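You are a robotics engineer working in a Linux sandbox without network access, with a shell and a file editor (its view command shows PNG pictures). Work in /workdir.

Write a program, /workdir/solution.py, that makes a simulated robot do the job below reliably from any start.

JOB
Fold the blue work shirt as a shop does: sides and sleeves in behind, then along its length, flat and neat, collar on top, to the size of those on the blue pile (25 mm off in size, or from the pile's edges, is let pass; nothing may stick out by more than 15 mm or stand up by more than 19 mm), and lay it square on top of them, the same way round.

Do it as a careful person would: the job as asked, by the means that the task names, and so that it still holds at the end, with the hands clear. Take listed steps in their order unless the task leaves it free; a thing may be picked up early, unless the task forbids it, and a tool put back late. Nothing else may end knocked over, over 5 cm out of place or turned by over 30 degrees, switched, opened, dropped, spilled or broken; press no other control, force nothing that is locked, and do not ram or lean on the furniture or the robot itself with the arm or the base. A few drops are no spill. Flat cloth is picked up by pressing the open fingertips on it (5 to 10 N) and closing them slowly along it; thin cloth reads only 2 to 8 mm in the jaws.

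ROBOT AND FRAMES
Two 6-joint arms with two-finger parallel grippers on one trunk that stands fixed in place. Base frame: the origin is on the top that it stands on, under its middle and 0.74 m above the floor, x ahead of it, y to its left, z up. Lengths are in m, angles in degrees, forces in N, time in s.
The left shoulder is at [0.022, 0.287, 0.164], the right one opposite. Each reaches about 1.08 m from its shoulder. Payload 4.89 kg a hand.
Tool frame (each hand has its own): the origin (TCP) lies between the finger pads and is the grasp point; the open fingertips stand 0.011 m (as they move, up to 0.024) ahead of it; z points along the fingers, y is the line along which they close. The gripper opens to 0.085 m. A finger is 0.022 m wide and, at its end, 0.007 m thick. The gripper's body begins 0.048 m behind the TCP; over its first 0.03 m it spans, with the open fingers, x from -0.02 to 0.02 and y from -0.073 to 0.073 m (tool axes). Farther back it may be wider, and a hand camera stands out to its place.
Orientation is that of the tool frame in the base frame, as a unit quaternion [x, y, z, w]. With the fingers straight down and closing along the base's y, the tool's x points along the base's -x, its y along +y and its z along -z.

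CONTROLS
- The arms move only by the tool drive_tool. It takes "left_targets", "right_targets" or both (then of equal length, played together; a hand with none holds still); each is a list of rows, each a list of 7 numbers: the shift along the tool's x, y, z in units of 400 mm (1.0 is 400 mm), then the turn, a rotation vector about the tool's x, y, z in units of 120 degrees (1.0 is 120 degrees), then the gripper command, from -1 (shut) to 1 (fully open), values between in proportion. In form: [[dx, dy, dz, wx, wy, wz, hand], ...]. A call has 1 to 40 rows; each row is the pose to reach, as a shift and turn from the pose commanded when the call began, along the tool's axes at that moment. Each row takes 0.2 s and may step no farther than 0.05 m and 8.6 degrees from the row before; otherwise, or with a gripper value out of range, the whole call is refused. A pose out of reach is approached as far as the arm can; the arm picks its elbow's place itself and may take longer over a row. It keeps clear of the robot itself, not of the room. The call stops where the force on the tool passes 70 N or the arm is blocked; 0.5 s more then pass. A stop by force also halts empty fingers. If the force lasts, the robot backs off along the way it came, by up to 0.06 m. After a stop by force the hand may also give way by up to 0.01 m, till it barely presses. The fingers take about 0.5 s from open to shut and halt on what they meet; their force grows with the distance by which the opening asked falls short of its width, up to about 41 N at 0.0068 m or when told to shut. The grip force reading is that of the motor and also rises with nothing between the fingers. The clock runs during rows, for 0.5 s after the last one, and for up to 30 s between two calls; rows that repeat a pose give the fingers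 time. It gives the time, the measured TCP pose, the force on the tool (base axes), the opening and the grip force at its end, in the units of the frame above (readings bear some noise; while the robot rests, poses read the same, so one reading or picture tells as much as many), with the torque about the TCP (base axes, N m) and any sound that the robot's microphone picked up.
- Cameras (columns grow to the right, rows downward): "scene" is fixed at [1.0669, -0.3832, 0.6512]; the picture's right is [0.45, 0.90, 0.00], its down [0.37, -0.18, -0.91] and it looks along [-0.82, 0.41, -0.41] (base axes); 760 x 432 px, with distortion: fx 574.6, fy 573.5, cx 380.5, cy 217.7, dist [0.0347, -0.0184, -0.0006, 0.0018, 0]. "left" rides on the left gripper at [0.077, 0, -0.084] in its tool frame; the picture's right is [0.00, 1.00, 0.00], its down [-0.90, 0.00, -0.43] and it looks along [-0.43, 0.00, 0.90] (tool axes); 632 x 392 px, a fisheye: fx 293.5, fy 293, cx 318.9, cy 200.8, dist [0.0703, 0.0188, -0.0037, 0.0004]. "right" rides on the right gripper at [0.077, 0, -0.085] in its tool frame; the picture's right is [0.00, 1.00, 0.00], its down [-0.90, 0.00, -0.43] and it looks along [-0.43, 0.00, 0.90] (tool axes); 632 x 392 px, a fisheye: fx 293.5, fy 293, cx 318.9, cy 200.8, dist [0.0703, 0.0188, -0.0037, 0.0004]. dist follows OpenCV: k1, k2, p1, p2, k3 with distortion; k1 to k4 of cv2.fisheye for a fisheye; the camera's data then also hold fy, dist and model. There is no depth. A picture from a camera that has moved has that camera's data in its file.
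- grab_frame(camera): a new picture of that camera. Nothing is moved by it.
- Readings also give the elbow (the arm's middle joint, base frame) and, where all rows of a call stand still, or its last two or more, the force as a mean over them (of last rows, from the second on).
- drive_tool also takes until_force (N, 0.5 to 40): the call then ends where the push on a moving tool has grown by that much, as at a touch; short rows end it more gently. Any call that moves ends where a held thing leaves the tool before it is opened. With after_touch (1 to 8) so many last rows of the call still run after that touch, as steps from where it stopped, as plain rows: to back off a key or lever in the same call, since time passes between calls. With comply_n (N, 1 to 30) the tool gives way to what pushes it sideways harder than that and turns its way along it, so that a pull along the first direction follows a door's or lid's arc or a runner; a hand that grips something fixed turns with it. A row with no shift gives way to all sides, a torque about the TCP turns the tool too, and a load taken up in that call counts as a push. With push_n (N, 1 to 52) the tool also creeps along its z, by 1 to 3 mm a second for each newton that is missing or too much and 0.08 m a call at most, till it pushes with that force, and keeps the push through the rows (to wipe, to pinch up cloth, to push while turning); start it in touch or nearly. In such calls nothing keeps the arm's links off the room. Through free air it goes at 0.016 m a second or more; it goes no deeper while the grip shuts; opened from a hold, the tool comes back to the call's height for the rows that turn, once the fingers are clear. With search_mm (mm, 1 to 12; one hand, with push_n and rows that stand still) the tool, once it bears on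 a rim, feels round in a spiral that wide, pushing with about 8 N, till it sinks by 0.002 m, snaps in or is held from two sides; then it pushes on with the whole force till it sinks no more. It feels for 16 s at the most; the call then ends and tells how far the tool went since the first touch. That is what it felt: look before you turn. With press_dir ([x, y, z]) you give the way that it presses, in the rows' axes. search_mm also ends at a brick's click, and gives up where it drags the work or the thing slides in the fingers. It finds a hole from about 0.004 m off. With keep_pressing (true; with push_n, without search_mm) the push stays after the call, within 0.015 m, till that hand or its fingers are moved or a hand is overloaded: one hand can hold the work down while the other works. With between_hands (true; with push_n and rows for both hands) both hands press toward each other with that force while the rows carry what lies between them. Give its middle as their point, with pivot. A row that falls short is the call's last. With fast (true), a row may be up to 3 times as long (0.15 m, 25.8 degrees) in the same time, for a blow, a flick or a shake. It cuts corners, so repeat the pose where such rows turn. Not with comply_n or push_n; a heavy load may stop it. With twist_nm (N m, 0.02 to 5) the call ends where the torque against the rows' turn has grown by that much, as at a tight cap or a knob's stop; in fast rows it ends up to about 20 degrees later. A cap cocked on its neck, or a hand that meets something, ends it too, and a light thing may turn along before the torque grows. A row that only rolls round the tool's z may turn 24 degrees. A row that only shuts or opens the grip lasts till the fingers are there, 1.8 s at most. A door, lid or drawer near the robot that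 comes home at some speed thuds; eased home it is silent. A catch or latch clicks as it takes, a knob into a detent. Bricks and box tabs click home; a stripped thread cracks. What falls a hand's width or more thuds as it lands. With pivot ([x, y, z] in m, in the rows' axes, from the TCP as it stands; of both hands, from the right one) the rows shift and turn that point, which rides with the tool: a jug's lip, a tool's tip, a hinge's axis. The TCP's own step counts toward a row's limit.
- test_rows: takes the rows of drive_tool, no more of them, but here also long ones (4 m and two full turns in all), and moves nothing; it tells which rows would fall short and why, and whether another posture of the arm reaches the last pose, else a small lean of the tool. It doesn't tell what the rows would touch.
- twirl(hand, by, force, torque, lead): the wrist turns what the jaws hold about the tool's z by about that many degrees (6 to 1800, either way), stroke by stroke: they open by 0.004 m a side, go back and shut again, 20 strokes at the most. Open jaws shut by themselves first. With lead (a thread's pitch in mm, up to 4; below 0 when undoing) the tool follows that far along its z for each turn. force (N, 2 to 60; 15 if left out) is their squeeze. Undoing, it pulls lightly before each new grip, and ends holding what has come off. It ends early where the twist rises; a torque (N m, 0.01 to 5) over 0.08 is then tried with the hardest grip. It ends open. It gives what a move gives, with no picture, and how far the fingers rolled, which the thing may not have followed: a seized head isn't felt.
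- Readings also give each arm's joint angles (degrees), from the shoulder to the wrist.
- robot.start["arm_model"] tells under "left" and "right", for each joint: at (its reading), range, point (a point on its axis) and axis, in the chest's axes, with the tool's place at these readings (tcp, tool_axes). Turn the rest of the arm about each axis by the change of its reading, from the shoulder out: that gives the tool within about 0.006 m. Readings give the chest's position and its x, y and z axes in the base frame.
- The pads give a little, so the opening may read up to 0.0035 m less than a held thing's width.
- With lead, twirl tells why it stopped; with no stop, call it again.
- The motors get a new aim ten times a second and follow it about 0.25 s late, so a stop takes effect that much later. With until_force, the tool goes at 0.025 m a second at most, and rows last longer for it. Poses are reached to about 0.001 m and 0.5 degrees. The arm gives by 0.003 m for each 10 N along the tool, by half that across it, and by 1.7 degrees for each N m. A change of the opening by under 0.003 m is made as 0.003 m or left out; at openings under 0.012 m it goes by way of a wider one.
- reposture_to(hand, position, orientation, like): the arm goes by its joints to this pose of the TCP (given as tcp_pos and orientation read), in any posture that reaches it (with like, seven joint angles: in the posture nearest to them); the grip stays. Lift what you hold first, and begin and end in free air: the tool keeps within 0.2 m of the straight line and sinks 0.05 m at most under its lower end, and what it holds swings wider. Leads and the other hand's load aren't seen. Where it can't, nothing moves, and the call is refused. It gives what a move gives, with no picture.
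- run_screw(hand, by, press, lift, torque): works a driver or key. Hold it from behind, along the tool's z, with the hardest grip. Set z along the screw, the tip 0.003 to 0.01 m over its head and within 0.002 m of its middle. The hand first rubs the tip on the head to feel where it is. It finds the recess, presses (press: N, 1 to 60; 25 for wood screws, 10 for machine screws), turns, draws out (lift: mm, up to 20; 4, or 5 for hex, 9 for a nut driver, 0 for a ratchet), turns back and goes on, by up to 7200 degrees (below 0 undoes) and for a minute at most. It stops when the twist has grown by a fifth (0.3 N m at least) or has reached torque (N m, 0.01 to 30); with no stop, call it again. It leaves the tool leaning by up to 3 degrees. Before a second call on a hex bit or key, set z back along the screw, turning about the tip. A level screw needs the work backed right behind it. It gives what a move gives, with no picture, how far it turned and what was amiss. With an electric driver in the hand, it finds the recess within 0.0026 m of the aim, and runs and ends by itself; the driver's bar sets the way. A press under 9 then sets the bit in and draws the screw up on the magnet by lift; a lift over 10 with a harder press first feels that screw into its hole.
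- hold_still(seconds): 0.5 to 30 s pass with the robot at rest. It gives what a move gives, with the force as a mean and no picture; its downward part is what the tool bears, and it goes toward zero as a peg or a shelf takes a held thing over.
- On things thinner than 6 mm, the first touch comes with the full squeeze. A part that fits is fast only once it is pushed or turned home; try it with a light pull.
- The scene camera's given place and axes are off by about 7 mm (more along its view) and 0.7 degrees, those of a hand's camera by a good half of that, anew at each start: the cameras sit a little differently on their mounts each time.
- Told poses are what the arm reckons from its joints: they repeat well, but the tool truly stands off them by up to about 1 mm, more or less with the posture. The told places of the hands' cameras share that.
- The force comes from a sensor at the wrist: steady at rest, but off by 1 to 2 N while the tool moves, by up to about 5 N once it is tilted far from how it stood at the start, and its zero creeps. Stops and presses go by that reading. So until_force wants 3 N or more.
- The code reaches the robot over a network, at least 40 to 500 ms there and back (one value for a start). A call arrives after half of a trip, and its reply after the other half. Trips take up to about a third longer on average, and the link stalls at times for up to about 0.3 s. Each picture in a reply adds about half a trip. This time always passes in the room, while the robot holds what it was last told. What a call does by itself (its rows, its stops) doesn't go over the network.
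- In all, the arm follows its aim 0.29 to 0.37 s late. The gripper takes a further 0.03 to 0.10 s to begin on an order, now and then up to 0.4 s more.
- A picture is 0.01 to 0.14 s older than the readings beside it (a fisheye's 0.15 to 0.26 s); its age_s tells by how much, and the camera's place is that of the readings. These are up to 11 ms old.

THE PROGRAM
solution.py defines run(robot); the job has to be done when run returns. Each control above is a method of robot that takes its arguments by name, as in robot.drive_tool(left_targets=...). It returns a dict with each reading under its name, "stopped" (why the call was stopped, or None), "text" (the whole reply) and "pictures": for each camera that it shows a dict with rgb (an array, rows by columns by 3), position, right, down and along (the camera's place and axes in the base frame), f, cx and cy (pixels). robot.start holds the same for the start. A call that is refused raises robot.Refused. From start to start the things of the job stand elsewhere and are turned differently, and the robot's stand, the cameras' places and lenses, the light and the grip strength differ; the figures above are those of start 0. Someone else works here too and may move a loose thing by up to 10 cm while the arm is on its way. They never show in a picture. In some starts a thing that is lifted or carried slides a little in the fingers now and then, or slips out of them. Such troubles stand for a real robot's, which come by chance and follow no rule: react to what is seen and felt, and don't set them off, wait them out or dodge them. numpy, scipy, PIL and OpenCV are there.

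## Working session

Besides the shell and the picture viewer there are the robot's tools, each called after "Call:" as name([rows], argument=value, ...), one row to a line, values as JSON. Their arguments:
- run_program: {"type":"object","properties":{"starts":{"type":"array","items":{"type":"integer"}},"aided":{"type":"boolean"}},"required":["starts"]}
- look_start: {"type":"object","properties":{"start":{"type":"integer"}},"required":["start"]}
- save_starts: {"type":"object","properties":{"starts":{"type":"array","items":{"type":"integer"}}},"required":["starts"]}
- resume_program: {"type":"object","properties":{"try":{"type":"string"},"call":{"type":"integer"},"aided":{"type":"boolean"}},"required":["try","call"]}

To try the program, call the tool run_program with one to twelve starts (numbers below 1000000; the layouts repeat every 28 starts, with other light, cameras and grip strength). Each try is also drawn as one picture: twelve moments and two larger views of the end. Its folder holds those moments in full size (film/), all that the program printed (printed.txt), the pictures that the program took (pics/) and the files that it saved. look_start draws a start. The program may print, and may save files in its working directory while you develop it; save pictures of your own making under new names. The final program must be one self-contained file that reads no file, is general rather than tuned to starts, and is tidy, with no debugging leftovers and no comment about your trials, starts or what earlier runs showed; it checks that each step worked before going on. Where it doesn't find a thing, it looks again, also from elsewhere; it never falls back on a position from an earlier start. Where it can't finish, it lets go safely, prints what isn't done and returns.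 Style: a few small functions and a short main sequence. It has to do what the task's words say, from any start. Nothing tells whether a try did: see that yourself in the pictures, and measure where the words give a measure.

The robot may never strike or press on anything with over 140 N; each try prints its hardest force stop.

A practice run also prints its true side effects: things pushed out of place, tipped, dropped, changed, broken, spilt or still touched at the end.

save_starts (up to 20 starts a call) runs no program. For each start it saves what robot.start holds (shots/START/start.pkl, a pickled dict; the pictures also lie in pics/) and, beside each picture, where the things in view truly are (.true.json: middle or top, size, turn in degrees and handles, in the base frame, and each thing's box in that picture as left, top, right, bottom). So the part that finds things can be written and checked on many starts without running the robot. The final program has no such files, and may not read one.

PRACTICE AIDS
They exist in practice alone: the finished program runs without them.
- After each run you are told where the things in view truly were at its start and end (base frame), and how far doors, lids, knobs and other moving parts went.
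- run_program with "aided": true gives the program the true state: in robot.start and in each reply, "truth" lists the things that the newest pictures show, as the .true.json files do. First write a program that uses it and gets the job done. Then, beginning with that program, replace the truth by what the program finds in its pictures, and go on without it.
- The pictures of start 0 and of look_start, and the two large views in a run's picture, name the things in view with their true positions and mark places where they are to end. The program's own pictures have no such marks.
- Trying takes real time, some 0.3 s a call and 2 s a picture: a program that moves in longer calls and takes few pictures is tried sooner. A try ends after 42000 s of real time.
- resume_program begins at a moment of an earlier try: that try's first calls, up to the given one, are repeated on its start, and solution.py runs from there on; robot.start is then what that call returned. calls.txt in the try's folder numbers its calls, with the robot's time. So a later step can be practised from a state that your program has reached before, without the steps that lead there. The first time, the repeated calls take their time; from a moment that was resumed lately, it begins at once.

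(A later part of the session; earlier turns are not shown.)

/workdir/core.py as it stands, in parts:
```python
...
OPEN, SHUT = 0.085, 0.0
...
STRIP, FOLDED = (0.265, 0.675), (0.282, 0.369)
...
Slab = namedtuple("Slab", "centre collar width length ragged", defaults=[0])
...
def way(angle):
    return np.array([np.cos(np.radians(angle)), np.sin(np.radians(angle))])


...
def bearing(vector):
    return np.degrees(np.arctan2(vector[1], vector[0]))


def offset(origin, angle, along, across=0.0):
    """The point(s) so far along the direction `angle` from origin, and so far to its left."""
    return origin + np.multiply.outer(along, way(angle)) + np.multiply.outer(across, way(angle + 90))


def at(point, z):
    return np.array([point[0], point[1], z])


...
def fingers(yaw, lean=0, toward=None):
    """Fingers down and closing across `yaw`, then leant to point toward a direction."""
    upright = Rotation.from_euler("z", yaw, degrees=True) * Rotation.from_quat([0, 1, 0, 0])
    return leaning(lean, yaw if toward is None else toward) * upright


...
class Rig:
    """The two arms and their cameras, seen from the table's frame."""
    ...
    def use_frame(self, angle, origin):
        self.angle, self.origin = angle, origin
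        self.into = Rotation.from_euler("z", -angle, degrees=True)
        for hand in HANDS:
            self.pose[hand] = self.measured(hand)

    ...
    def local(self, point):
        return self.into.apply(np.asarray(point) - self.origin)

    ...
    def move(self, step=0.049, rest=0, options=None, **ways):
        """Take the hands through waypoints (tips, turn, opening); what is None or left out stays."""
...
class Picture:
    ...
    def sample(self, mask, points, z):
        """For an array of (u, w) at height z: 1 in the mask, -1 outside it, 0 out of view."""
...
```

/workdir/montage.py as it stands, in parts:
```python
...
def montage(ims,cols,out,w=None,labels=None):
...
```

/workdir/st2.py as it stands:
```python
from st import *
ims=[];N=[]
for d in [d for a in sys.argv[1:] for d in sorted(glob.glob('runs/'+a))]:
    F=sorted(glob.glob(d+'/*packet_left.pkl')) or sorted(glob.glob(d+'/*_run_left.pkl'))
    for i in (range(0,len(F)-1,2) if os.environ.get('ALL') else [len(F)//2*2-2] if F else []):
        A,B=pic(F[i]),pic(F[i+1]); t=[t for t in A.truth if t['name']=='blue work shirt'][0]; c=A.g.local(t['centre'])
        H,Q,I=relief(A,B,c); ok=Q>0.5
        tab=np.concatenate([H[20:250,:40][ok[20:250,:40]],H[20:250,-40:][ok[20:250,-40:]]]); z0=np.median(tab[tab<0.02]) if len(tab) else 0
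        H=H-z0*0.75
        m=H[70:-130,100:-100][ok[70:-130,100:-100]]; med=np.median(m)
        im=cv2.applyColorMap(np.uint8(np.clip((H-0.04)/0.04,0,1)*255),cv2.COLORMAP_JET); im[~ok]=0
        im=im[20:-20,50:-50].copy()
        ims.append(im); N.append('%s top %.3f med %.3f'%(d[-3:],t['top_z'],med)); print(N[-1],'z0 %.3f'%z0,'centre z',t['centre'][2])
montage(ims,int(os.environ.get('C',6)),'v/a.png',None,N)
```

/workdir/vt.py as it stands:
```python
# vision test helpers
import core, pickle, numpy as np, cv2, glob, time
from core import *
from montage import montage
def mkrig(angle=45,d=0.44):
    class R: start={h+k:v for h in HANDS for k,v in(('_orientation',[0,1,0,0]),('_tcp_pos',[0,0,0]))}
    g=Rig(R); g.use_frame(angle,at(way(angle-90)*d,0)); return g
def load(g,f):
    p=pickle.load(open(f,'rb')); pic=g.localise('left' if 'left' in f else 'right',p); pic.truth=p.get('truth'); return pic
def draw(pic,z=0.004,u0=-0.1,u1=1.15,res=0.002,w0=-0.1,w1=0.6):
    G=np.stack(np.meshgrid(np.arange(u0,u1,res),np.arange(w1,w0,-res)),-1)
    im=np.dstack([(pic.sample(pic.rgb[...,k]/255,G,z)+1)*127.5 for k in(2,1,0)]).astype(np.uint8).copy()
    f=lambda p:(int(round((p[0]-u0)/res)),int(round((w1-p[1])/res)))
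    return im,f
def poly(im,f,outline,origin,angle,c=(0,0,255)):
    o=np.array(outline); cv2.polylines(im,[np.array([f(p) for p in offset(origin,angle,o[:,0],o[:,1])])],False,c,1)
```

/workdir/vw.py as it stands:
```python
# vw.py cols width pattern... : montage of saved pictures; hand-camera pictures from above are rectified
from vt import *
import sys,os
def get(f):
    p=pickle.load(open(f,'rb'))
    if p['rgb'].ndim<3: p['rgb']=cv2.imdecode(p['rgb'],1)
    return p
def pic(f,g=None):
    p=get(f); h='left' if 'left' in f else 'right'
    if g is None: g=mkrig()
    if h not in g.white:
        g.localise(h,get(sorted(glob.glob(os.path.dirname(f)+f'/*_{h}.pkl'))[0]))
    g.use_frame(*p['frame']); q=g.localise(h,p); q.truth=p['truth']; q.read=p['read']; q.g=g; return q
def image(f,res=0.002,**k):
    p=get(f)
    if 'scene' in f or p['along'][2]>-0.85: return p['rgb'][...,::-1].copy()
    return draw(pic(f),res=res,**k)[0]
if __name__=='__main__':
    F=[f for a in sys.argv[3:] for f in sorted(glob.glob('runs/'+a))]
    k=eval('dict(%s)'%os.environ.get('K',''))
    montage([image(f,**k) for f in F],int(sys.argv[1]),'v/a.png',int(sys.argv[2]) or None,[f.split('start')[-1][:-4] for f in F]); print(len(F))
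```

View /workdir/v/a.png

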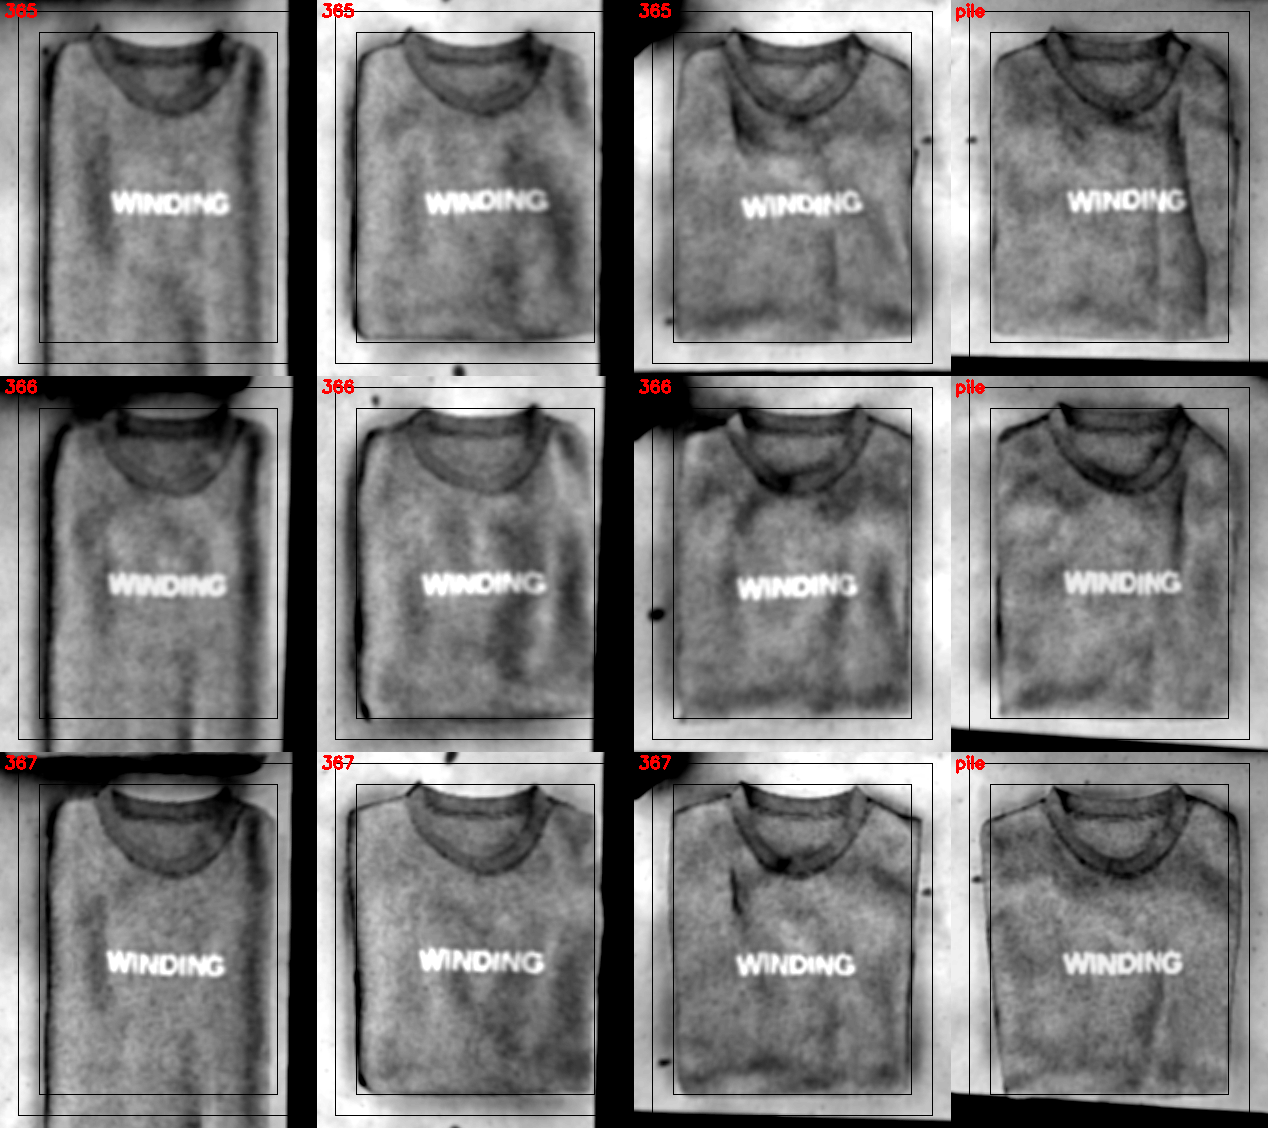

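```bash
cd /workdir && python - <<'EOF'
from vw import *
ims=[]
for d in ('038_start365','040_start366'):
    for f in sorted(glob.glob(f'runs/{d}/00?_packet_left.pkl')): ims.append(get(f)['rgb'][...,::-1].copy())
montage(ims,2,'v/a.png')
EOF
```

```text
(no output)
```

View /workdir/v/a.png

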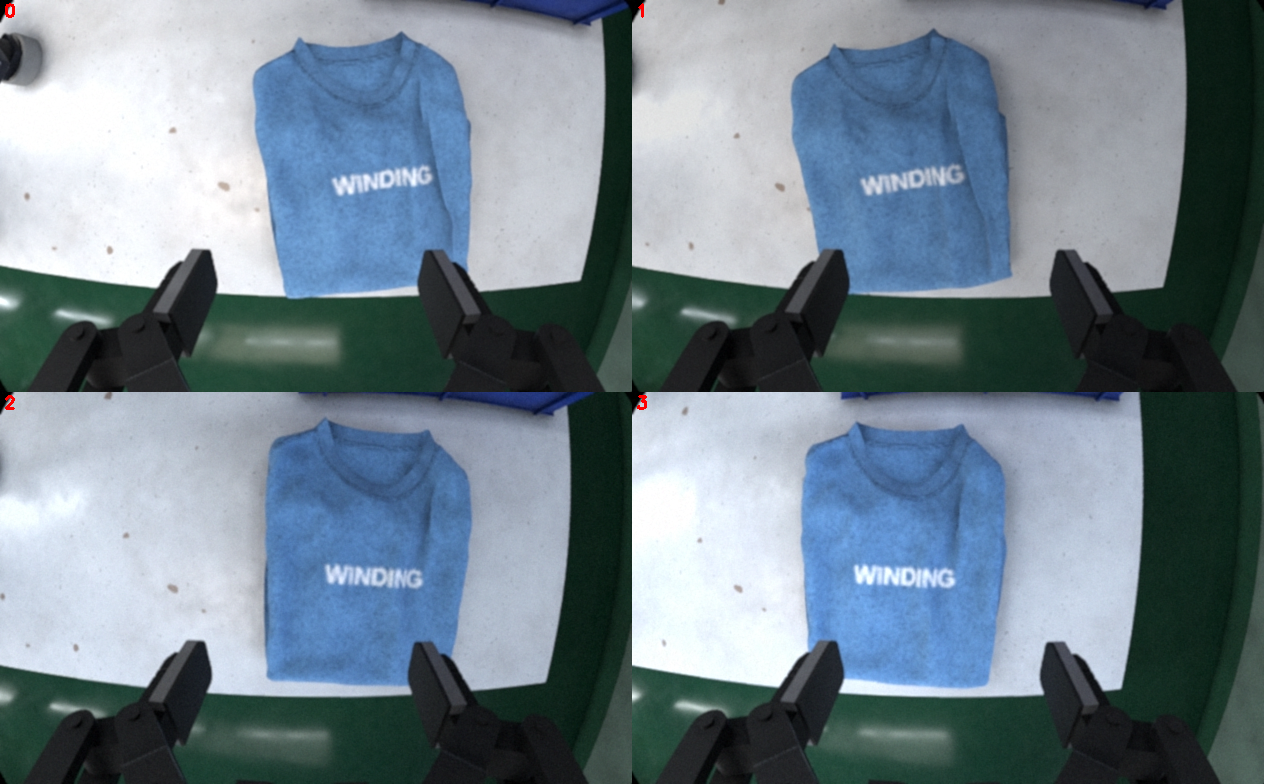

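```bash
cd /workdir && cat > endt.py <<'EOF'


# ---- treatments tried on the end state of a replayed try
import pickle, os
PILES={374:(0.484,0.275,47),365:(0.626,0.302,53),371:(0.628,0.394,51),366:(0.71,0.414,42),367:(0.59,0.252,48),368:(0.621,0.357,46),373:(0.716,0.391,41)}
def run(robot):
    rig = Rig(robot)
    x, y, yaw = PILES[int(re.findall(r'start(\d+)', os.getcwd())[0])]
    rig.use_frame(45, np.zeros(3))
    c, collar, top = rig.local([x, y, 0])[:2], yaw + 45, 0.039
    P = lambda a, k, z: at(offset(c, collar, a, k), top + z)
    n = [0]
    def stereo(note):
        for du in (-0.07, 0.07):
            rig.move(rest=2, left=[(at(c + (du, 0), 0.34), fingers(-90, -15), OPEN)])
            r = robot.grab_frame(camera='left')
            d = dict(r['pictures']['left']); d['truth'] = r['truth']; d['frame'] = (rig.angle, rig.origin); d['where'] = 'packet'
            d['read'] = {k: v for k, v in rig.state.items() if k not in ('pictures', 'arm_model', 'truth')}
            d['rgb'] = cv2.imencode('.png', np.asarray(d['rgb']))[1]
            pickle.dump(d, open(f'{n[0]:03d}_packet_left.pkl', 'wb')); n[0] += 1
        T = [t for t in r['truth'] if t['name'] == 'blue work shirt'][0]
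        C = rig.local(T['corners'])[:, :2] - c
        print(note, T['top_z'], np.round(np.c_[C @ way(collar - 90), C @ way(collar)], 3).tolist())
    def peek(note):
        r = robot.grab_frame(camera='left')
        print('  ', note, [t['top_z'] for t in r['truth'] if t['name'] == 'blue work shirt'], rig.state['stopped'] or '')
    for name in TREAT:
        if name == 'spread':
            rig.move(left=[(P(0.1, -0.1, 0.1), fingers(collar - 180), 0.025)])
            for a in (0.1, 0.05, 0.0, -0.1):
                rig.move(step=[0.049, 0.025, 0.004, 0.049], left=[(P(a, -0.095, 0.06), None, 0.025), (P(a, -0.095, 0.012),), (None, None, 0.055), (P(a, -0.095, 0.06),)])
                peek(a)
        if name == 'tug':
            rig.move(left=[(P(0.1, -0.1, 0.1), fingers(collar - 90), 0.05)])
            for a in (0.09, 0.03, -0.1):
                rig.move(step=[0.049, 0.025, 0.005, 0.049], left=[(P(a, -0.11, 0.06),), (P(a, -0.11, 0.012),), (P(a, -0.125, 0.012),), (P(a, -0.125, 0.06),)])
                peek(a)
        stereo(name)
EOF
(cat core.py endt.py; echo "TREAT=['spread','tug']") > solution.py
```

```text
(no output)
```

Call:
resume_program(try="036_start366", call=95, aided=true)

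```text
start 366: the program ran to its end; ended at 354 s after 24 calls; force stops 0; side effects: none; picture: runs/044_start366/film.png
truly, at the start (base frame, m): blue work shirt middle [0.339, -0.027, 0.045], its own corners (two of the hem, then the upper outer ends) [[0.329, -0.034, 0.055], [0.408, -0.079, 0.002], [0.345, -0.053, 0.001], [0.427, 0.063, 0.001]], the middle of its top edge [0.369, -0.003, 0.004], 13% lying open; folded blue work shirt middle [0.718, 0.412, 0.029], turned 41.0 degrees; folded blue work shirt middle [0.724, 0.425, 0.009], turned 39.0 degrees
truly, at the end (base frame, m): blue work shirt middle [0.731, 0.407, 0.05], its own corners (two of the hem, then the upper outer ends) [[0.626, 0.461, 0.041], [0.744, 0.556, 0.041], [0.634, 0.431, 0.058], [0.713, 0.497, 0.05]], the middle of its top edge [0.599, 0.559, 0.041], 31% lying open; folded blue work shirt middle [0.71, 0.415, 0.029], turned 42.0 degrees; folded blue work shirt middle [0.71, 0.423, 0.009], turned 40.0 degrees
   0.1 [0.077] 
   0.05 [0.074] 
   0.0 [0.074] 
   -0.1 [0.074] 
spread 0.074 [[-0.129, 0.155], [-0.128, -0.177], [0.146, -0.177], [0.088, 0.195]]
   0.09 [0.072] 
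   0.03 [0.099] 
   -0.1 [0.1] 
tug 0.074 [[-0.128, 0.152], [-0.127, -0.177], [0.149, -0.177], [0.139, 0.151]]
```

```bash
cd /workdir; ALL=1 python st2.py '040*' '044*'
```

```text
366 top 0.077 med 0.058 z0 -0.000 centre z 0.05
366 top 0.074 med 0.058 z0 -0.001 centre z 0.05
366 top 0.074 med 0.058 z0 -0.000 centre z 0.05
```

```bash
cd /workdir && cp core.py solution.py && cmp solution.py runs/036_start364/solution.py && echo "solution.py = tested version"; ls -d runs/04*; ls -l --time-style=full-iso runs/044_start366 | head; for d in runs/03[6-9]_start3{64,65,69,71,74} runs/04*; do [ -d $d ] && stat -c '%y %n' $d/film.png; done
```

```text
solution.py = tested version
runs/040_start366
runs/041_start367
runs/042_start368
runs/043_start373
runs/044_start366
total 2936
-rw-r--r-- 1 agent agent  349551 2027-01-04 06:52:36.907553179 +0000 000_packet_left.pkl
-rw-r--r-- 1 agent agent  348273 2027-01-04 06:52:39.294222845 +0000 001_packet_left.pkl
-rw-r--r-- 1 agent agent  349677 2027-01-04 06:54:44.738017640 +0000 002_packet_left.pkl
-rw-r--r-- 1 agent agent  347557 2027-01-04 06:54:47.051662135 +0000 003_packet_left.pkl
-rw-r--r-- 1 agent agent    2583 1970-01-01 00:00:00.000000000 +0000 calls.txt
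drwxr-xr-x 2 agent agent    4096 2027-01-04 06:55:11.590654414 +0000 film
-rw-r--r-- 1 agent agent 1536061 1970-01-01 00:00:00.000000000 +0000 film.png
drwxr-xr-x 2 agent agent    4096 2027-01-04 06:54:47.016106156 +0000 pics
-rw-r--r-- 1 agent agent     276 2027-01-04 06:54:47.051662135 +0000 printed.txt
1970-01-01 00:00:00.000000000 +0000 runs/036_start364/film.png
1970-01-01 00:00:00.000000000 +0000 runs/036_start365/film.png
1970-01-01 00:00:00.000000000 +0000 runs/038_start365/film.png
1970-01-01 00:00:00.000000000 +0000 runs/036_start369/film.png
1970-01-01 00:00:00.000000000 +0000 runs/036_start371/film.png
1970-01-01 00:00:00.000000000 +0000 runs/039_start371/film.png
1970-01-01 00:00:00.000000000 +0000 runs/036_start374/film.png
1970-01-01 00:00:00.000000000 +0000 runs/037_start374/film.png
1970-01-01 00:00:00.000000000 +0000 runs/040_start366/film.png
1970-01-01 00:00:00.000000000 +0000 runs/041_start367/film.png
1970-01-01 00:00:00.000000000 +0000 runs/042_start368/film.png
1970-01-01 00:00:00.000000000 +0000 runs/043_start373/film.png
1970-01-01 00:00:00.000000000 +0000 runs/044_start366/film.png
```

View /workdir/v/a.png

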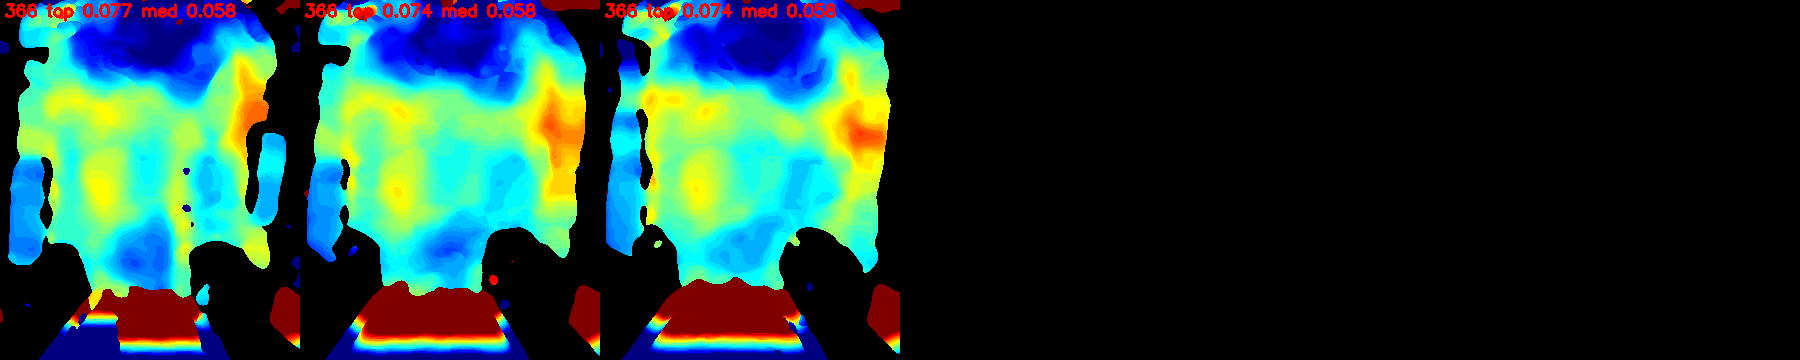

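```bash
cd /workdir && cat > bg.py <<'EOF'
from vw import *
import time
def blur(image, sigma): return cv2.GaussianBlur(image, (0, 0), sigma)
def bulge(pictures, pile, sig=5, thr=0.55, pc=99.5, hp=2.5, res=0.0012):
    grid = offset(pile.centre, pile.collar, *np.mgrid[0.17:-0.18:-res, 0.15:-0.15:-res])
    heights = np.arange(0.035, 0.11, 0.001)
    weaves = []
    for p in pictures:
        grey = p.rgb.mean(2); weaves.append(0.5 + np.clip(grey - blur(grey, hp),-6,6) * cv2.erode(p.cloth.astype(np.uint8), np.ones((7, 7))))
    fits = []
    for z in heights:
        a, b = (p.sample(w, grid, z) for p, w in zip(pictures, weaves))
        fits.append(np.max([blur(a * np.roll(b,k,0), sig) for k in ROLL],0) / (blur(a * a + b * b, sig) / 2 + EPS))
    H, Q = heights[np.argmax(fits, 0)], np.max(fits, 0)
    return H, Q
ROLL=(-1,0,1); EPS=0.5
def pairs():
    for d in sorted(glob.glob('runs/03[2-9]*')+glob.glob('runs/04[0-5]*')):
        F=sorted(glob.glob(d+'/*packet_left.pkl'))
        for i in range(0,len(F)-1,2):
            A,B=pic(F[i]),pic(F[i+1]); g=A.g; t=[t for t in A.truth if t['name']=='blue work shirt'][0]
            c=g.local(t['centre'])[:2]; col=bearing(g.local(t['neck'])[:2]-c)
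            yield d[5:8]+'/'+d[-3:]+'.%d'%(i//2),(A,B),Slab(offset(c,col,0.018),col,*FOLDED),t['top_z']
if __name__=='__main__':
    ims=[];N=[]
    for name,P,pile,top in sorted(pairs(),key=lambda r:r[3]):
        t0=time.time(); H,Q=bulge(P,pile); out=[]
        for thr in (0.4,0.5,0.6):
            m=H[Q>thr]; out.append('| ok %.2f med %.3f p99 %.3f p99.8 %.3f'%((Q>thr).mean(),np.median(m),*np.percentile(m,[99,99.8])))
        print(name,'top %.3f'%top,*out,'%.1fs'%(time.time()-t0))
        im=cv2.applyColorMap(np.uint8(np.clip((H-0.04)/0.05,0,1)*255),cv2.COLORMAP_JET); im[Q<0.5]=0; ims.append(im); N.append('%s %.3f'%(name[4:],top))
    montage(ims,9,'v/a.png',190,N)
EOF
python bg.py
```

```text
035/343.1 top 0.071 | ok 0.82 med 0.051 p99 0.063 p99.8 0.094 | ok 0.78 med 0.051 p99 0.062 p99.8 0.093 | ok 0.73 med 0.051 p99 0.062 p99.8 0.080 1.3s
035/348.1 top 0.071 | ok 0.82 med 0.058 p99 0.070 p99.8 0.093 | ok 0.80 med 0.058 p99 0.070 p99.8 0.093 | ok 0.76 med 0.058 p99 0.070 p99.8 0.086 1.0s
043/373.0 top 0.071 | ok 0.84 med 0.064 p99 0.073 p99.8 0.102 | ok 0.81 med 0.064 p99 0.073 p99.8 0.102 | ok 0.77 med 0.064 p99 0.073 p99.8 0.075 1.1s
032/313.1 top 0.072 | ok 0.82 med 0.053 p99 0.068 p99.8 0.095 | ok 0.78 med 0.053 p99 0.067 p99.8 0.093 | ok 0.75 med 0.053 p99 0.065 p99.8 0.092 1.1s
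032/314.1 top 0.072 | ok 0.83 med 0.056 p99 0.068 p99.8 0.091 | ok 0.81 med 0.056 p99 0.068 p99.8 0.091 | ok 0.78 med 0.056 p99 0.068 p99.8 0.088 0.9s
035/337.0 top 0.072 | ok 0.76 med 0.054 p99 0.076 p99.8 0.105 | ok 0.74 med 0.054 p99 0.066 p99.8 0.105 | ok 0.71 med 0.054 p99 0.067 p99.8 0.105 0.9s
037/374.0 top 0.072 | ok 0.85 med 0.062 p99 0.075 p99.8 0.104 | ok 0.83 med 0.062 p99 0.075 p99.8 0.104 | ok 0.80 med 0.062 p99 0.074 p99.8 0.103 0.9s
042/368.0 top 0.072 | ok 0.85 med 0.061 p99 0.071 p99.8 0.090 | ok 0.82 med 0.061 p99 0.070 p99.8 0.089 | ok 0.79 med 0.061 p99 0.070 p99.8 0.079 0.9s
032/308.1 top 0.073 | ok 0.78 med 0.059 p99 0.072 p99.8 0.096 | ok 0.75 med 0.059 p99 0.072 p99.8 0.096 | ok 0.71 med 0.059 p99 0.072 p99.8 0.096 1.1s
032/320.1 top 0.073 | ok 0.83 med 0.057 p99 0.070 p99.8 0.086 | ok 0.81 med 0.057 p99 0.069 p99.8 0.085 | ok 0.77 med 0.057 p99 0.069 p99.8 0.079 1.0s
032/321.1 top 0.073 | ok 0.81 med 0.050 p99 0.074 p99.8 0.098 | ok 0.78 med 0.050 p99 0.074 p99.8 0.100 | ok 0.75 med 0.050 p99 0.074 p99.8 0.100 1.0s
035/343.0 top 0.073 | ok 0.81 med 0.051 p99 0.079 p99.8 0.099 | ok 0.77 med 0.051 p99 0.078 p99.8 0.098 | ok 0.72 med 0.051 p99 0.078 p99.8 0.098 0.9s
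035/348.0 top 0.073 | ok 0.81 med 0.058 p99 0.072 p99.8 0.091 | ok 0.79 med 0.058 p99 0.072 p99.8 0.091 | ok 0.76 med 0.058 p99 0.072 p99.8 0.091 0.9s
035/358.1 top 0.073 | ok 0.82 med 0.054 p99 0.065 p99.8 0.085 | ok 0.80 med 0.054 p99 0.065 p99.8 0.082 | ok 0.77 med 0.054 p99 0.065 p99.8 0.077 1.0s
039/371.0 top 0.073 | ok 0.88 med 0.055 p99 0.065 p99.8 0.100 | ok 0.86 med 0.056 p99 0.065 p99.8 0.099 | ok 0.83 med 0.055 p99 0.065 p99.8 0.083 1.1s
041/367.0 top 0.073 | ok 0.87 med 0.056 p99 0.071 p99.8 0.092 | ok 0.85 med 0.056 p99 0.071 p99.8 0.092 | ok 0.82 med 0.055 p99 0.070 p99.8 0.086 1.2s
035/340.0 top 0.074 | ok 0.81 med 0.063 p99 0.075 p99.8 0.095 | ok 0.79 med 0.063 p99 0.075 p99.8 0.095 | ok 0.77 med 0.063 p99 0.075 p99.8 0.092 1.2s
035/347.1 top 0.074 | ok 0.84 med 0.059 p99 0.074 p99.8 0.095 | ok 0.81 med 0.059 p99 0.074 p99.8 0.094 | ok 0.78 med 0.059 p99 0.074 p99.8 0.089 1.2s
035/359.0 top 0.074 | ok 0.78 med 0.061 p99 0.073 p99.8 0.103 | ok 0.75 med 0.061 p99 0.072 p99.8 0.103 | ok 0.72 med 0.061 p99 0.070 p99.8 0.092 1.1s
035/362.0 top 0.074 | ok 0.83 med 0.058 p99 0.072 p99.8 0.102 | ok 0.81 med 0.058 p99 0.072 p99.8 0.103 | ok 0.78 med 0.057 p99 0.072 p99.8 0.102 1.0s
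044/366.0 top 0.074 | ok 0.82 med 0.057 p99 0.071 p99.8 0.100 | ok 0.78 med 0.057 p99 0.071 p99.8 0.100 | ok 0.73 med 0.057 p99 0.071 p99.8 0.101 0.9s
044/366.1 top 0.074 | ok 0.83 med 0.058 p99 0.074 p99.8 0.102 | ok 0.79 med 0.058 p99 0.074 p99.8 0.102 | ok 0.75 med 0.058 p99 0.074 p99.8 0.103 1.3s
032/310.1 top 0.075 | ok 0.81 med 0.057 p99 0.070 p99.8 0.100 | ok 0.78 med 0.057 p99 0.069 p99.8 0.096 | ok 0.75 med 0.057 p99 0.069 p99.8 0.095 1.4s
032/316.1 top 0.075 | ok 0.76 med 0.068 p99 0.087 p99.8 0.104 | ok 0.68 med 0.068 p99 0.084 p99.8 0.104 | ok 0.54 med 0.068 p99 0.083 p99.8 0.104 1.3s
035/346.0 top 0.075 | ok 0.79 med 0.060 p99 0.076 p99.8 0.095 | ok 0.76 med 0.060 p99 0.076 p99.8 0.092 | ok 0.73 med 0.060 p99 0.076 p99.8 0.092 1.3s
035/347.0 top 0.075 | ok 0.82 med 0.060 p99 0.076 p99.8 0.097 | ok 0.79 med 0.060 p99 0.076 p99.8 0.094 | ok 0.76 med 0.060 p99 0.075 p99.8 0.077 1.3s
035/362.1 top 0.075 | ok 0.82 med 0.058 p99 0.073 p99.8 0.101 | ok 0.80 med 0.058 p99 0.073 p99.8 0.101 | ok 0.76 med 0.058 p99 0.073 p99.8 0.102 1.3s
032/341.1 top 0.076 | ok 0.80 med 0.055 p99 0.081 p99.8 0.104 | ok 0.77 med 0.055 p99 0.079 p99.8 0.105 | ok 0.73 med 0.055 p99 0.072 p99.8 0.102 1.3s
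035/345.0 top 0.076 | ok 0.82 med 0.068 p99 0.081 p99.8 0.100 | ok 0.80 med 0.068 p99 0.081 p99.8 0.098 | ok 0.76 med 0.068 p99 0.080 p99.8 0.096 1.3s
032/311.1 top 0.077 | ok 0.80 med 0.060 p99 0.075 p99.8 0.095 | ok 0.78 med 0.060 p99 0.074 p99.8 0.076 | ok 0.74 med 0.060 p99 0.074 p99.8 0.076 1.3s
032/322.1 top 0.077 | ok 0.78 med 0.053 p99 0.068 p99.8 0.090 | ok 0.75 med 0.053 p99 0.066 p99.8 0.087 | ok 0.71 med 0.053 p99 0.066 p99.8 0.082 1.3s
040/366.0 top 0.077 | ok 0.81 med 0.058 p99 0.076 p99.8 0.100 | ok 0.77 med 0.058 p99 0.075 p99.8 0.100 | ok 0.71 med 0.058 p99 0.073 p99.8 0.100 1.3s
032/319.1 top 0.078 | ok 0.79 med 0.064 p99 0.079 p99.8 0.104 | ok 0.75 med 0.064 p99 0.079 p99.8 0.105 | ok 0.70 med 0.064 p99 0.079 p99.8 0.104 1.3s
035/358.0 top 0.078 | ok 0.80 med 0.056 p99 0.070 p99.8 0.088 | ok 0.77 med 0.056 p99 0.069 p99.8 0.087 | ok 0.75 med 0.056 p99 0.069 p99.8 0.086 1.3s
038/365.0 top 0.078 | ok 0.83 med 0.062 p99 0.080 p99.8 0.093 | ok 0.80 med 0.062 p99 0.080 p99.8 0.093 | ok 0.76 med 0.062 p99 0.080 p99.8 0.092 1.3s
032/321.0 top 0.080 | ok 0.79 med 0.050 p99 0.072 p99.8 0.094 | ok 0.77 med 0.050 p99 0.072 p99.8 0.095 | ok 0.73 med 0.050 p99 0.072 p99.8 0.095 1.3s
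035/346.1 top 0.080 | ok 0.77 med 0.064 p99 0.081 p99.8 0.095 | ok 0.73 med 0.064 p99 0.081 p99.8 0.096 | ok 0.69 med 0.064 p99 0.080 p99.8 0.095 0.9s
032/313.0 top 0.082 | ok 0.80 med 0.055 p99 0.074 p99.8 0.090 | ok 0.77 med 0.055 p99 0.074 p99.8 0.090 | ok 0.74 med 0.055 p99 0.074 p99.8 0.090 1.2s
035/345.1 top 0.082 | ok 0.83 med 0.070 p99 0.087 p99.8 0.088 | ok 0.80 med 0.070 p99 0.087 p99.8 0.088 | ok 0.76 med 0.070 p99 0.087 p99.8 0.087 1.2s
032/310.0 top 0.085 | ok 0.79 med 0.058 p99 0.080 p99.8 0.101 | ok 0.76 med 0.058 p99 0.080 p99.8 0.100 | ok 0.72 med 0.058 p99 0.080 p99.8 0.100 1.2s
032/311.0 top 0.085 | ok 0.79 med 0.063 p99 0.085 p99.8 0.094 | ok 0.75 med 0.062 p99 0.085 p99.8 0.092 | ok 0.72 med 0.062 p99 0.084 p99.8 0.086 1.2s
032/319.0 top 0.085 | ok 0.77 med 0.066 p99 0.085 p99.8 0.090 | ok 0.73 med 0.066 p99 0.085 p99.8 0.090 | ok 0.67 med 0.066 p99 0.084 p99.8 0.086 1.2s
032/308.0 top 0.086 | ok 0.75 med 0.060 p99 0.083 p99.8 0.095 | ok 0.72 med 0.060 p99 0.083 p99.8 0.095 | ok 0.68 med 0.060 p99 0.083 p99.8 0.094 1.1s
032/316.0 top 0.086 | ok 0.75 med 0.070 p99 0.093 p99.8 0.103 | ok 0.67 med 0.070 p99 0.093 p99.8 0.103 | ok 0.55 med 0.069 p99 0.092 p99.8 0.102 1.2s
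035/359.1 top 0.086 | ok 0.77 med 0.062 p99 0.081 p99.8 0.099 | ok 0.73 med 0.062 p99 0.081 p99.8 0.103 | ok 0.69 med 0.062 p99 0.081 p99.8 0.098 1.2s
032/314.0 top 0.087 | ok 0.81 med 0.059 p99 0.078 p99.8 0.102 | ok 0.78 med 0.059 p99 0.078 p99.8 0.102 | ok 0.75 med 0.059 p99 0.078 p99.8 0.101 1.2s
032/320.0 top 0.090 | ok 0.81 med 0.058 p99 0.085 p99.8 0.086 | ok 0.79 med 0.058 p99 0.084 p99.8 0.086 | ok 0.75 med 0.057 p99 0.084 p99.8 0.086 1.2s
032/322.0 top 0.090 | ok 0.76 med 0.055 p99 0.082 p99.8 0.095 | ok 0.73 med 0.055 p99 0.082 p99.8 0.095 | ok 0.67 med 0.054 p99 0.081 p99.8 0.086 1.2s
032/341.0 top 0.090 | ok 0.77 med 0.058 p99 0.084 p99.8 0.096 | ok 0.73 med 0.057 p99 0.084 p99.8 0.095 | ok 0.69 med 0.057 p99 0.083 p99.8 0.092 1.2s
035/337.1 top 0.096 | ok 0.76 med 0.059 p99 0.089 p99.8 0.094 | ok 0.71 med 0.059 p99 0.089 p99.8 0.093 | ok 0.64 med 0.059 p99 0.088 p99.8 0.092 1.1s
035/340.1 top 0.104 | ok 0.82 med 0.066 p99 0.105 p99.8 0.108 | ok 0.78 med 0.066 p99 0.105 p99.8 0.108 | ok 0.73 med 0.066 p99 0.104 p99.8 0.108 1.2s
```

View /workdir/v/a.png

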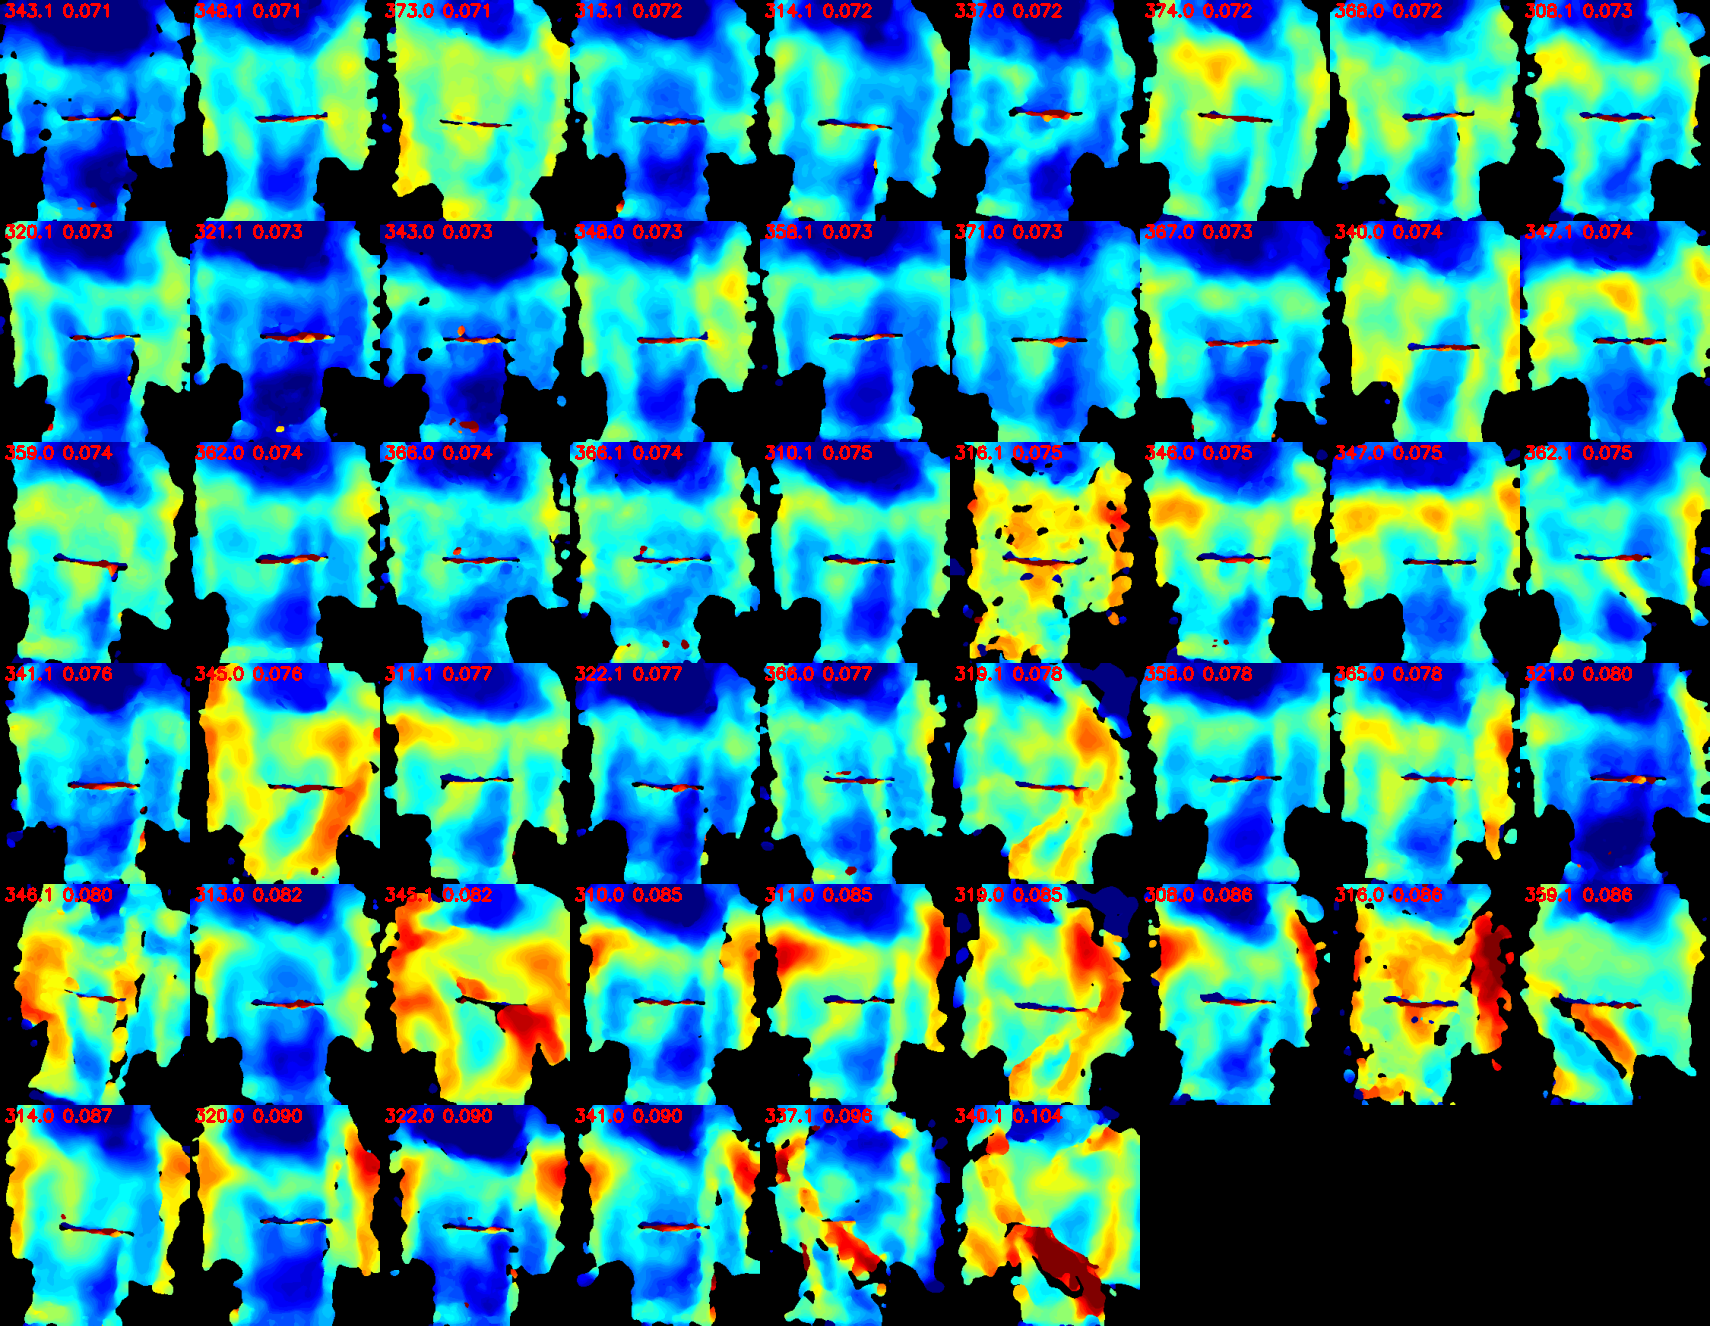

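```bash
cd /workdir && cat > bg2.py <<'EOF'
from bg import *
def relief(pictures, pile, ER=5):
    grid = offset(pile.centre, pile.collar, *np.mgrid[0.17:-0.18:-0.0012, 0.16:-0.16:-0.0012])
    heights, weaves, fits = np.arange(0.03, 0.11, 0.001), [], []
    for picture in pictures:
        inside = cv2.erode(cv2.dilate(picture.cloth.astype(np.uint8), np.ones((17, 17))), np.ones((17+ER+1, 17+ER+1)))
        weaves.append(0.5 + inside * np.clip((picture.rgb - blur(picture.rgb, 2.5)).mean(2), -6, 6))
    for z in heights:
        a, b = (picture.sample(weave, grid, z) for picture, weave in zip(pictures, weaves))
        alike = np.max([blur(a * np.roll(b, slip, 0), 5) for slip in (-1, 0, 1)], 0)
        fits.append(2 * alike / (blur(a * a + b * b, 5) + 1))
    return heights[np.argmax(fits, 0)], np.max(fits, 0)
if __name__=='__main__':
    ims=[];N=[];R=[]
    for name,P,pile,top in sorted(pairs(),key=lambda r:r[3]):
        H,Q=relief(P,pile); out=[]
        for thr in (0.5,0.6):
            m=H[Q>thr]; out+=list(np.percentile(m,[99,99.5,99.8])-np.median(m))
        R.append([top]+out); print(name,'top %.3f'%top,np.round(np.array(out)*1000).astype(int),'ok %.2f'%(Q>0.6).mean())
        im=cv2.applyColorMap(np.uint8(np.clip((H-np.median(m)+0.02)/0.05,0,1)*255),cv2.COLORMAP_JET); im[Q<0.6]=0; ims.append(im); N.append('%s %.3f'%(name[4:],top))
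    R=np.array(R)
    for k in range(1,7): e=R[:,k]-(R[:,0]-0.058); print(k,'bias %.4f sd %.4f'%(np.median(e),e.std()))
    montage(ims,9,'v/a.png',170,N)
EOF
python bg2.py
```

```text
035/343.1 top 0.071 [10 11 12 10 11 12] ok 0.72
035/348.1 top 0.071 [11 12 12 11 12 12] ok 0.72
043/373.0 top 0.071 [ 9  9 10  9  9 10] ok 0.73
032/313.1 top 0.072 [12 13 19 12 12 13] ok 0.71
032/314.1 top 0.072 [11 12 13 11 12 13] ok 0.74
035/337.0 top 0.072 [11 11 23 11 11 12] ok 0.67
037/374.0 top 0.072 [11 12 13 11 12 13] ok 0.76
042/368.0 top 0.072 [ 9 10 11  8  9 11] ok 0.74
032/308.1 top 0.073 [12 13 13 12 13 13] ok 0.67
032/320.1 top 0.073 [11 12 14 11 12 13] ok 0.73
032/321.1 top 0.073 [13 13 14 13 13 14] ok 0.71
035/343.0 top 0.073 [14 15 44 14 15 44] ok 0.70
035/348.0 top 0.073 [13 14 15 13 14 15] ok 0.71
035/358.1 top 0.073 [10 11 11 10 11 11] ok 0.73
039/371.0 top 0.073 [ 9  9 10  9  9 10] ok 0.79
041/367.0 top 0.073 [15 15 16 14 15 16] ok 0.77
035/340.0 top 0.074 [11 12 13 11 12 13] ok 0.73
035/347.1 top 0.074 [15 15 16 15 15 16] ok 0.74
035/359.0 top 0.074 [ 8  9 10  8  9 10] ok 0.68
035/362.0 top 0.074 [12 13 14 13 14 15] ok 0.73
044/366.0 top 0.074 [12 13 14 12 13 14] ok 0.69
044/366.1 top 0.074 [13 15 42 13 15 42] ok 0.70
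032/310.1 top 0.075 [12 13 14 11 12 14] ok 0.71
032/316.1 top 0.075 [13 14 22 12 14 15] ok 0.53
035/346.0 top 0.075 [16 16 17 16 16 17] ok 0.69
035/347.0 top 0.075 [15 16 17 15 16 17] ok 0.72
035/362.1 top 0.075 [15 15 16 15 15 16] ok 0.72
032/341.1 top 0.076 [13 15 21 13 14 15] ok 0.69
035/345.0 top 0.076 [13 14 16 12 13 15] ok 0.73
032/311.1 top 0.077 [14 16 17 14 16 16] ok 0.70
032/322.1 top 0.077 [12 13 19 12 13 13] ok 0.67
040/366.0 top 0.077 [12 14 31 12 13 32] ok 0.67
032/319.1 top 0.078 [14 15 15 14 15 15] ok 0.67
035/358.0 top 0.078 [12 14 15 12 14 15] ok 0.71
038/365.0 top 0.078 [16 18 19 16 18 19] ok 0.71
032/321.0 top 0.080 [21 22 23 21 22 22] ok 0.69
035/346.1 top 0.080 [15 17 18 15 17 18] ok 0.66
032/313.0 top 0.082 [17 18 20 17 18 19] ok 0.69
035/345.1 top 0.082 [16 17 17 16 17 17] ok 0.74
032/310.0 top 0.085 [21 22 23 21 22 23] ok 0.68
032/311.0 top 0.085 [22 23 24 22 23 24] ok 0.67
032/319.0 top 0.085 [18 19 19 18 19 19] ok 0.64
032/308.0 top 0.086 [23 24 24 23 23 24] ok 0.64
032/316.0 top 0.086 [22 23 25 21 23 24] ok 0.53
035/359.1 top 0.086 [17 18 18 18 19 19] ok 0.65
032/314.0 top 0.087 [18 19 20 18 19 20] ok 0.70
032/320.0 top 0.090 [26 28 29 26 29 30] ok 0.70
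032/322.0 top 0.090 [26 28 28 25 27 28] ok 0.63
032/341.0 top 0.090 [25 27 29 24 26 27] ok 0.65
035/337.1 top 0.096 [31 32 36 29 30 33] ok 0.61
035/340.1 top 0.104 [38 41 42 38 40 42] ok 0.70
1 bias -0.0050 sd 0.0025
2 bias -0.0040 sd 0.0023
3 bias -0.0020 sd 0.0069
4 bias -0.0050 sd 0.0026
5 bias -0.0040 sd 0.0024
6 bias -0.0030 sd 0.0067
```

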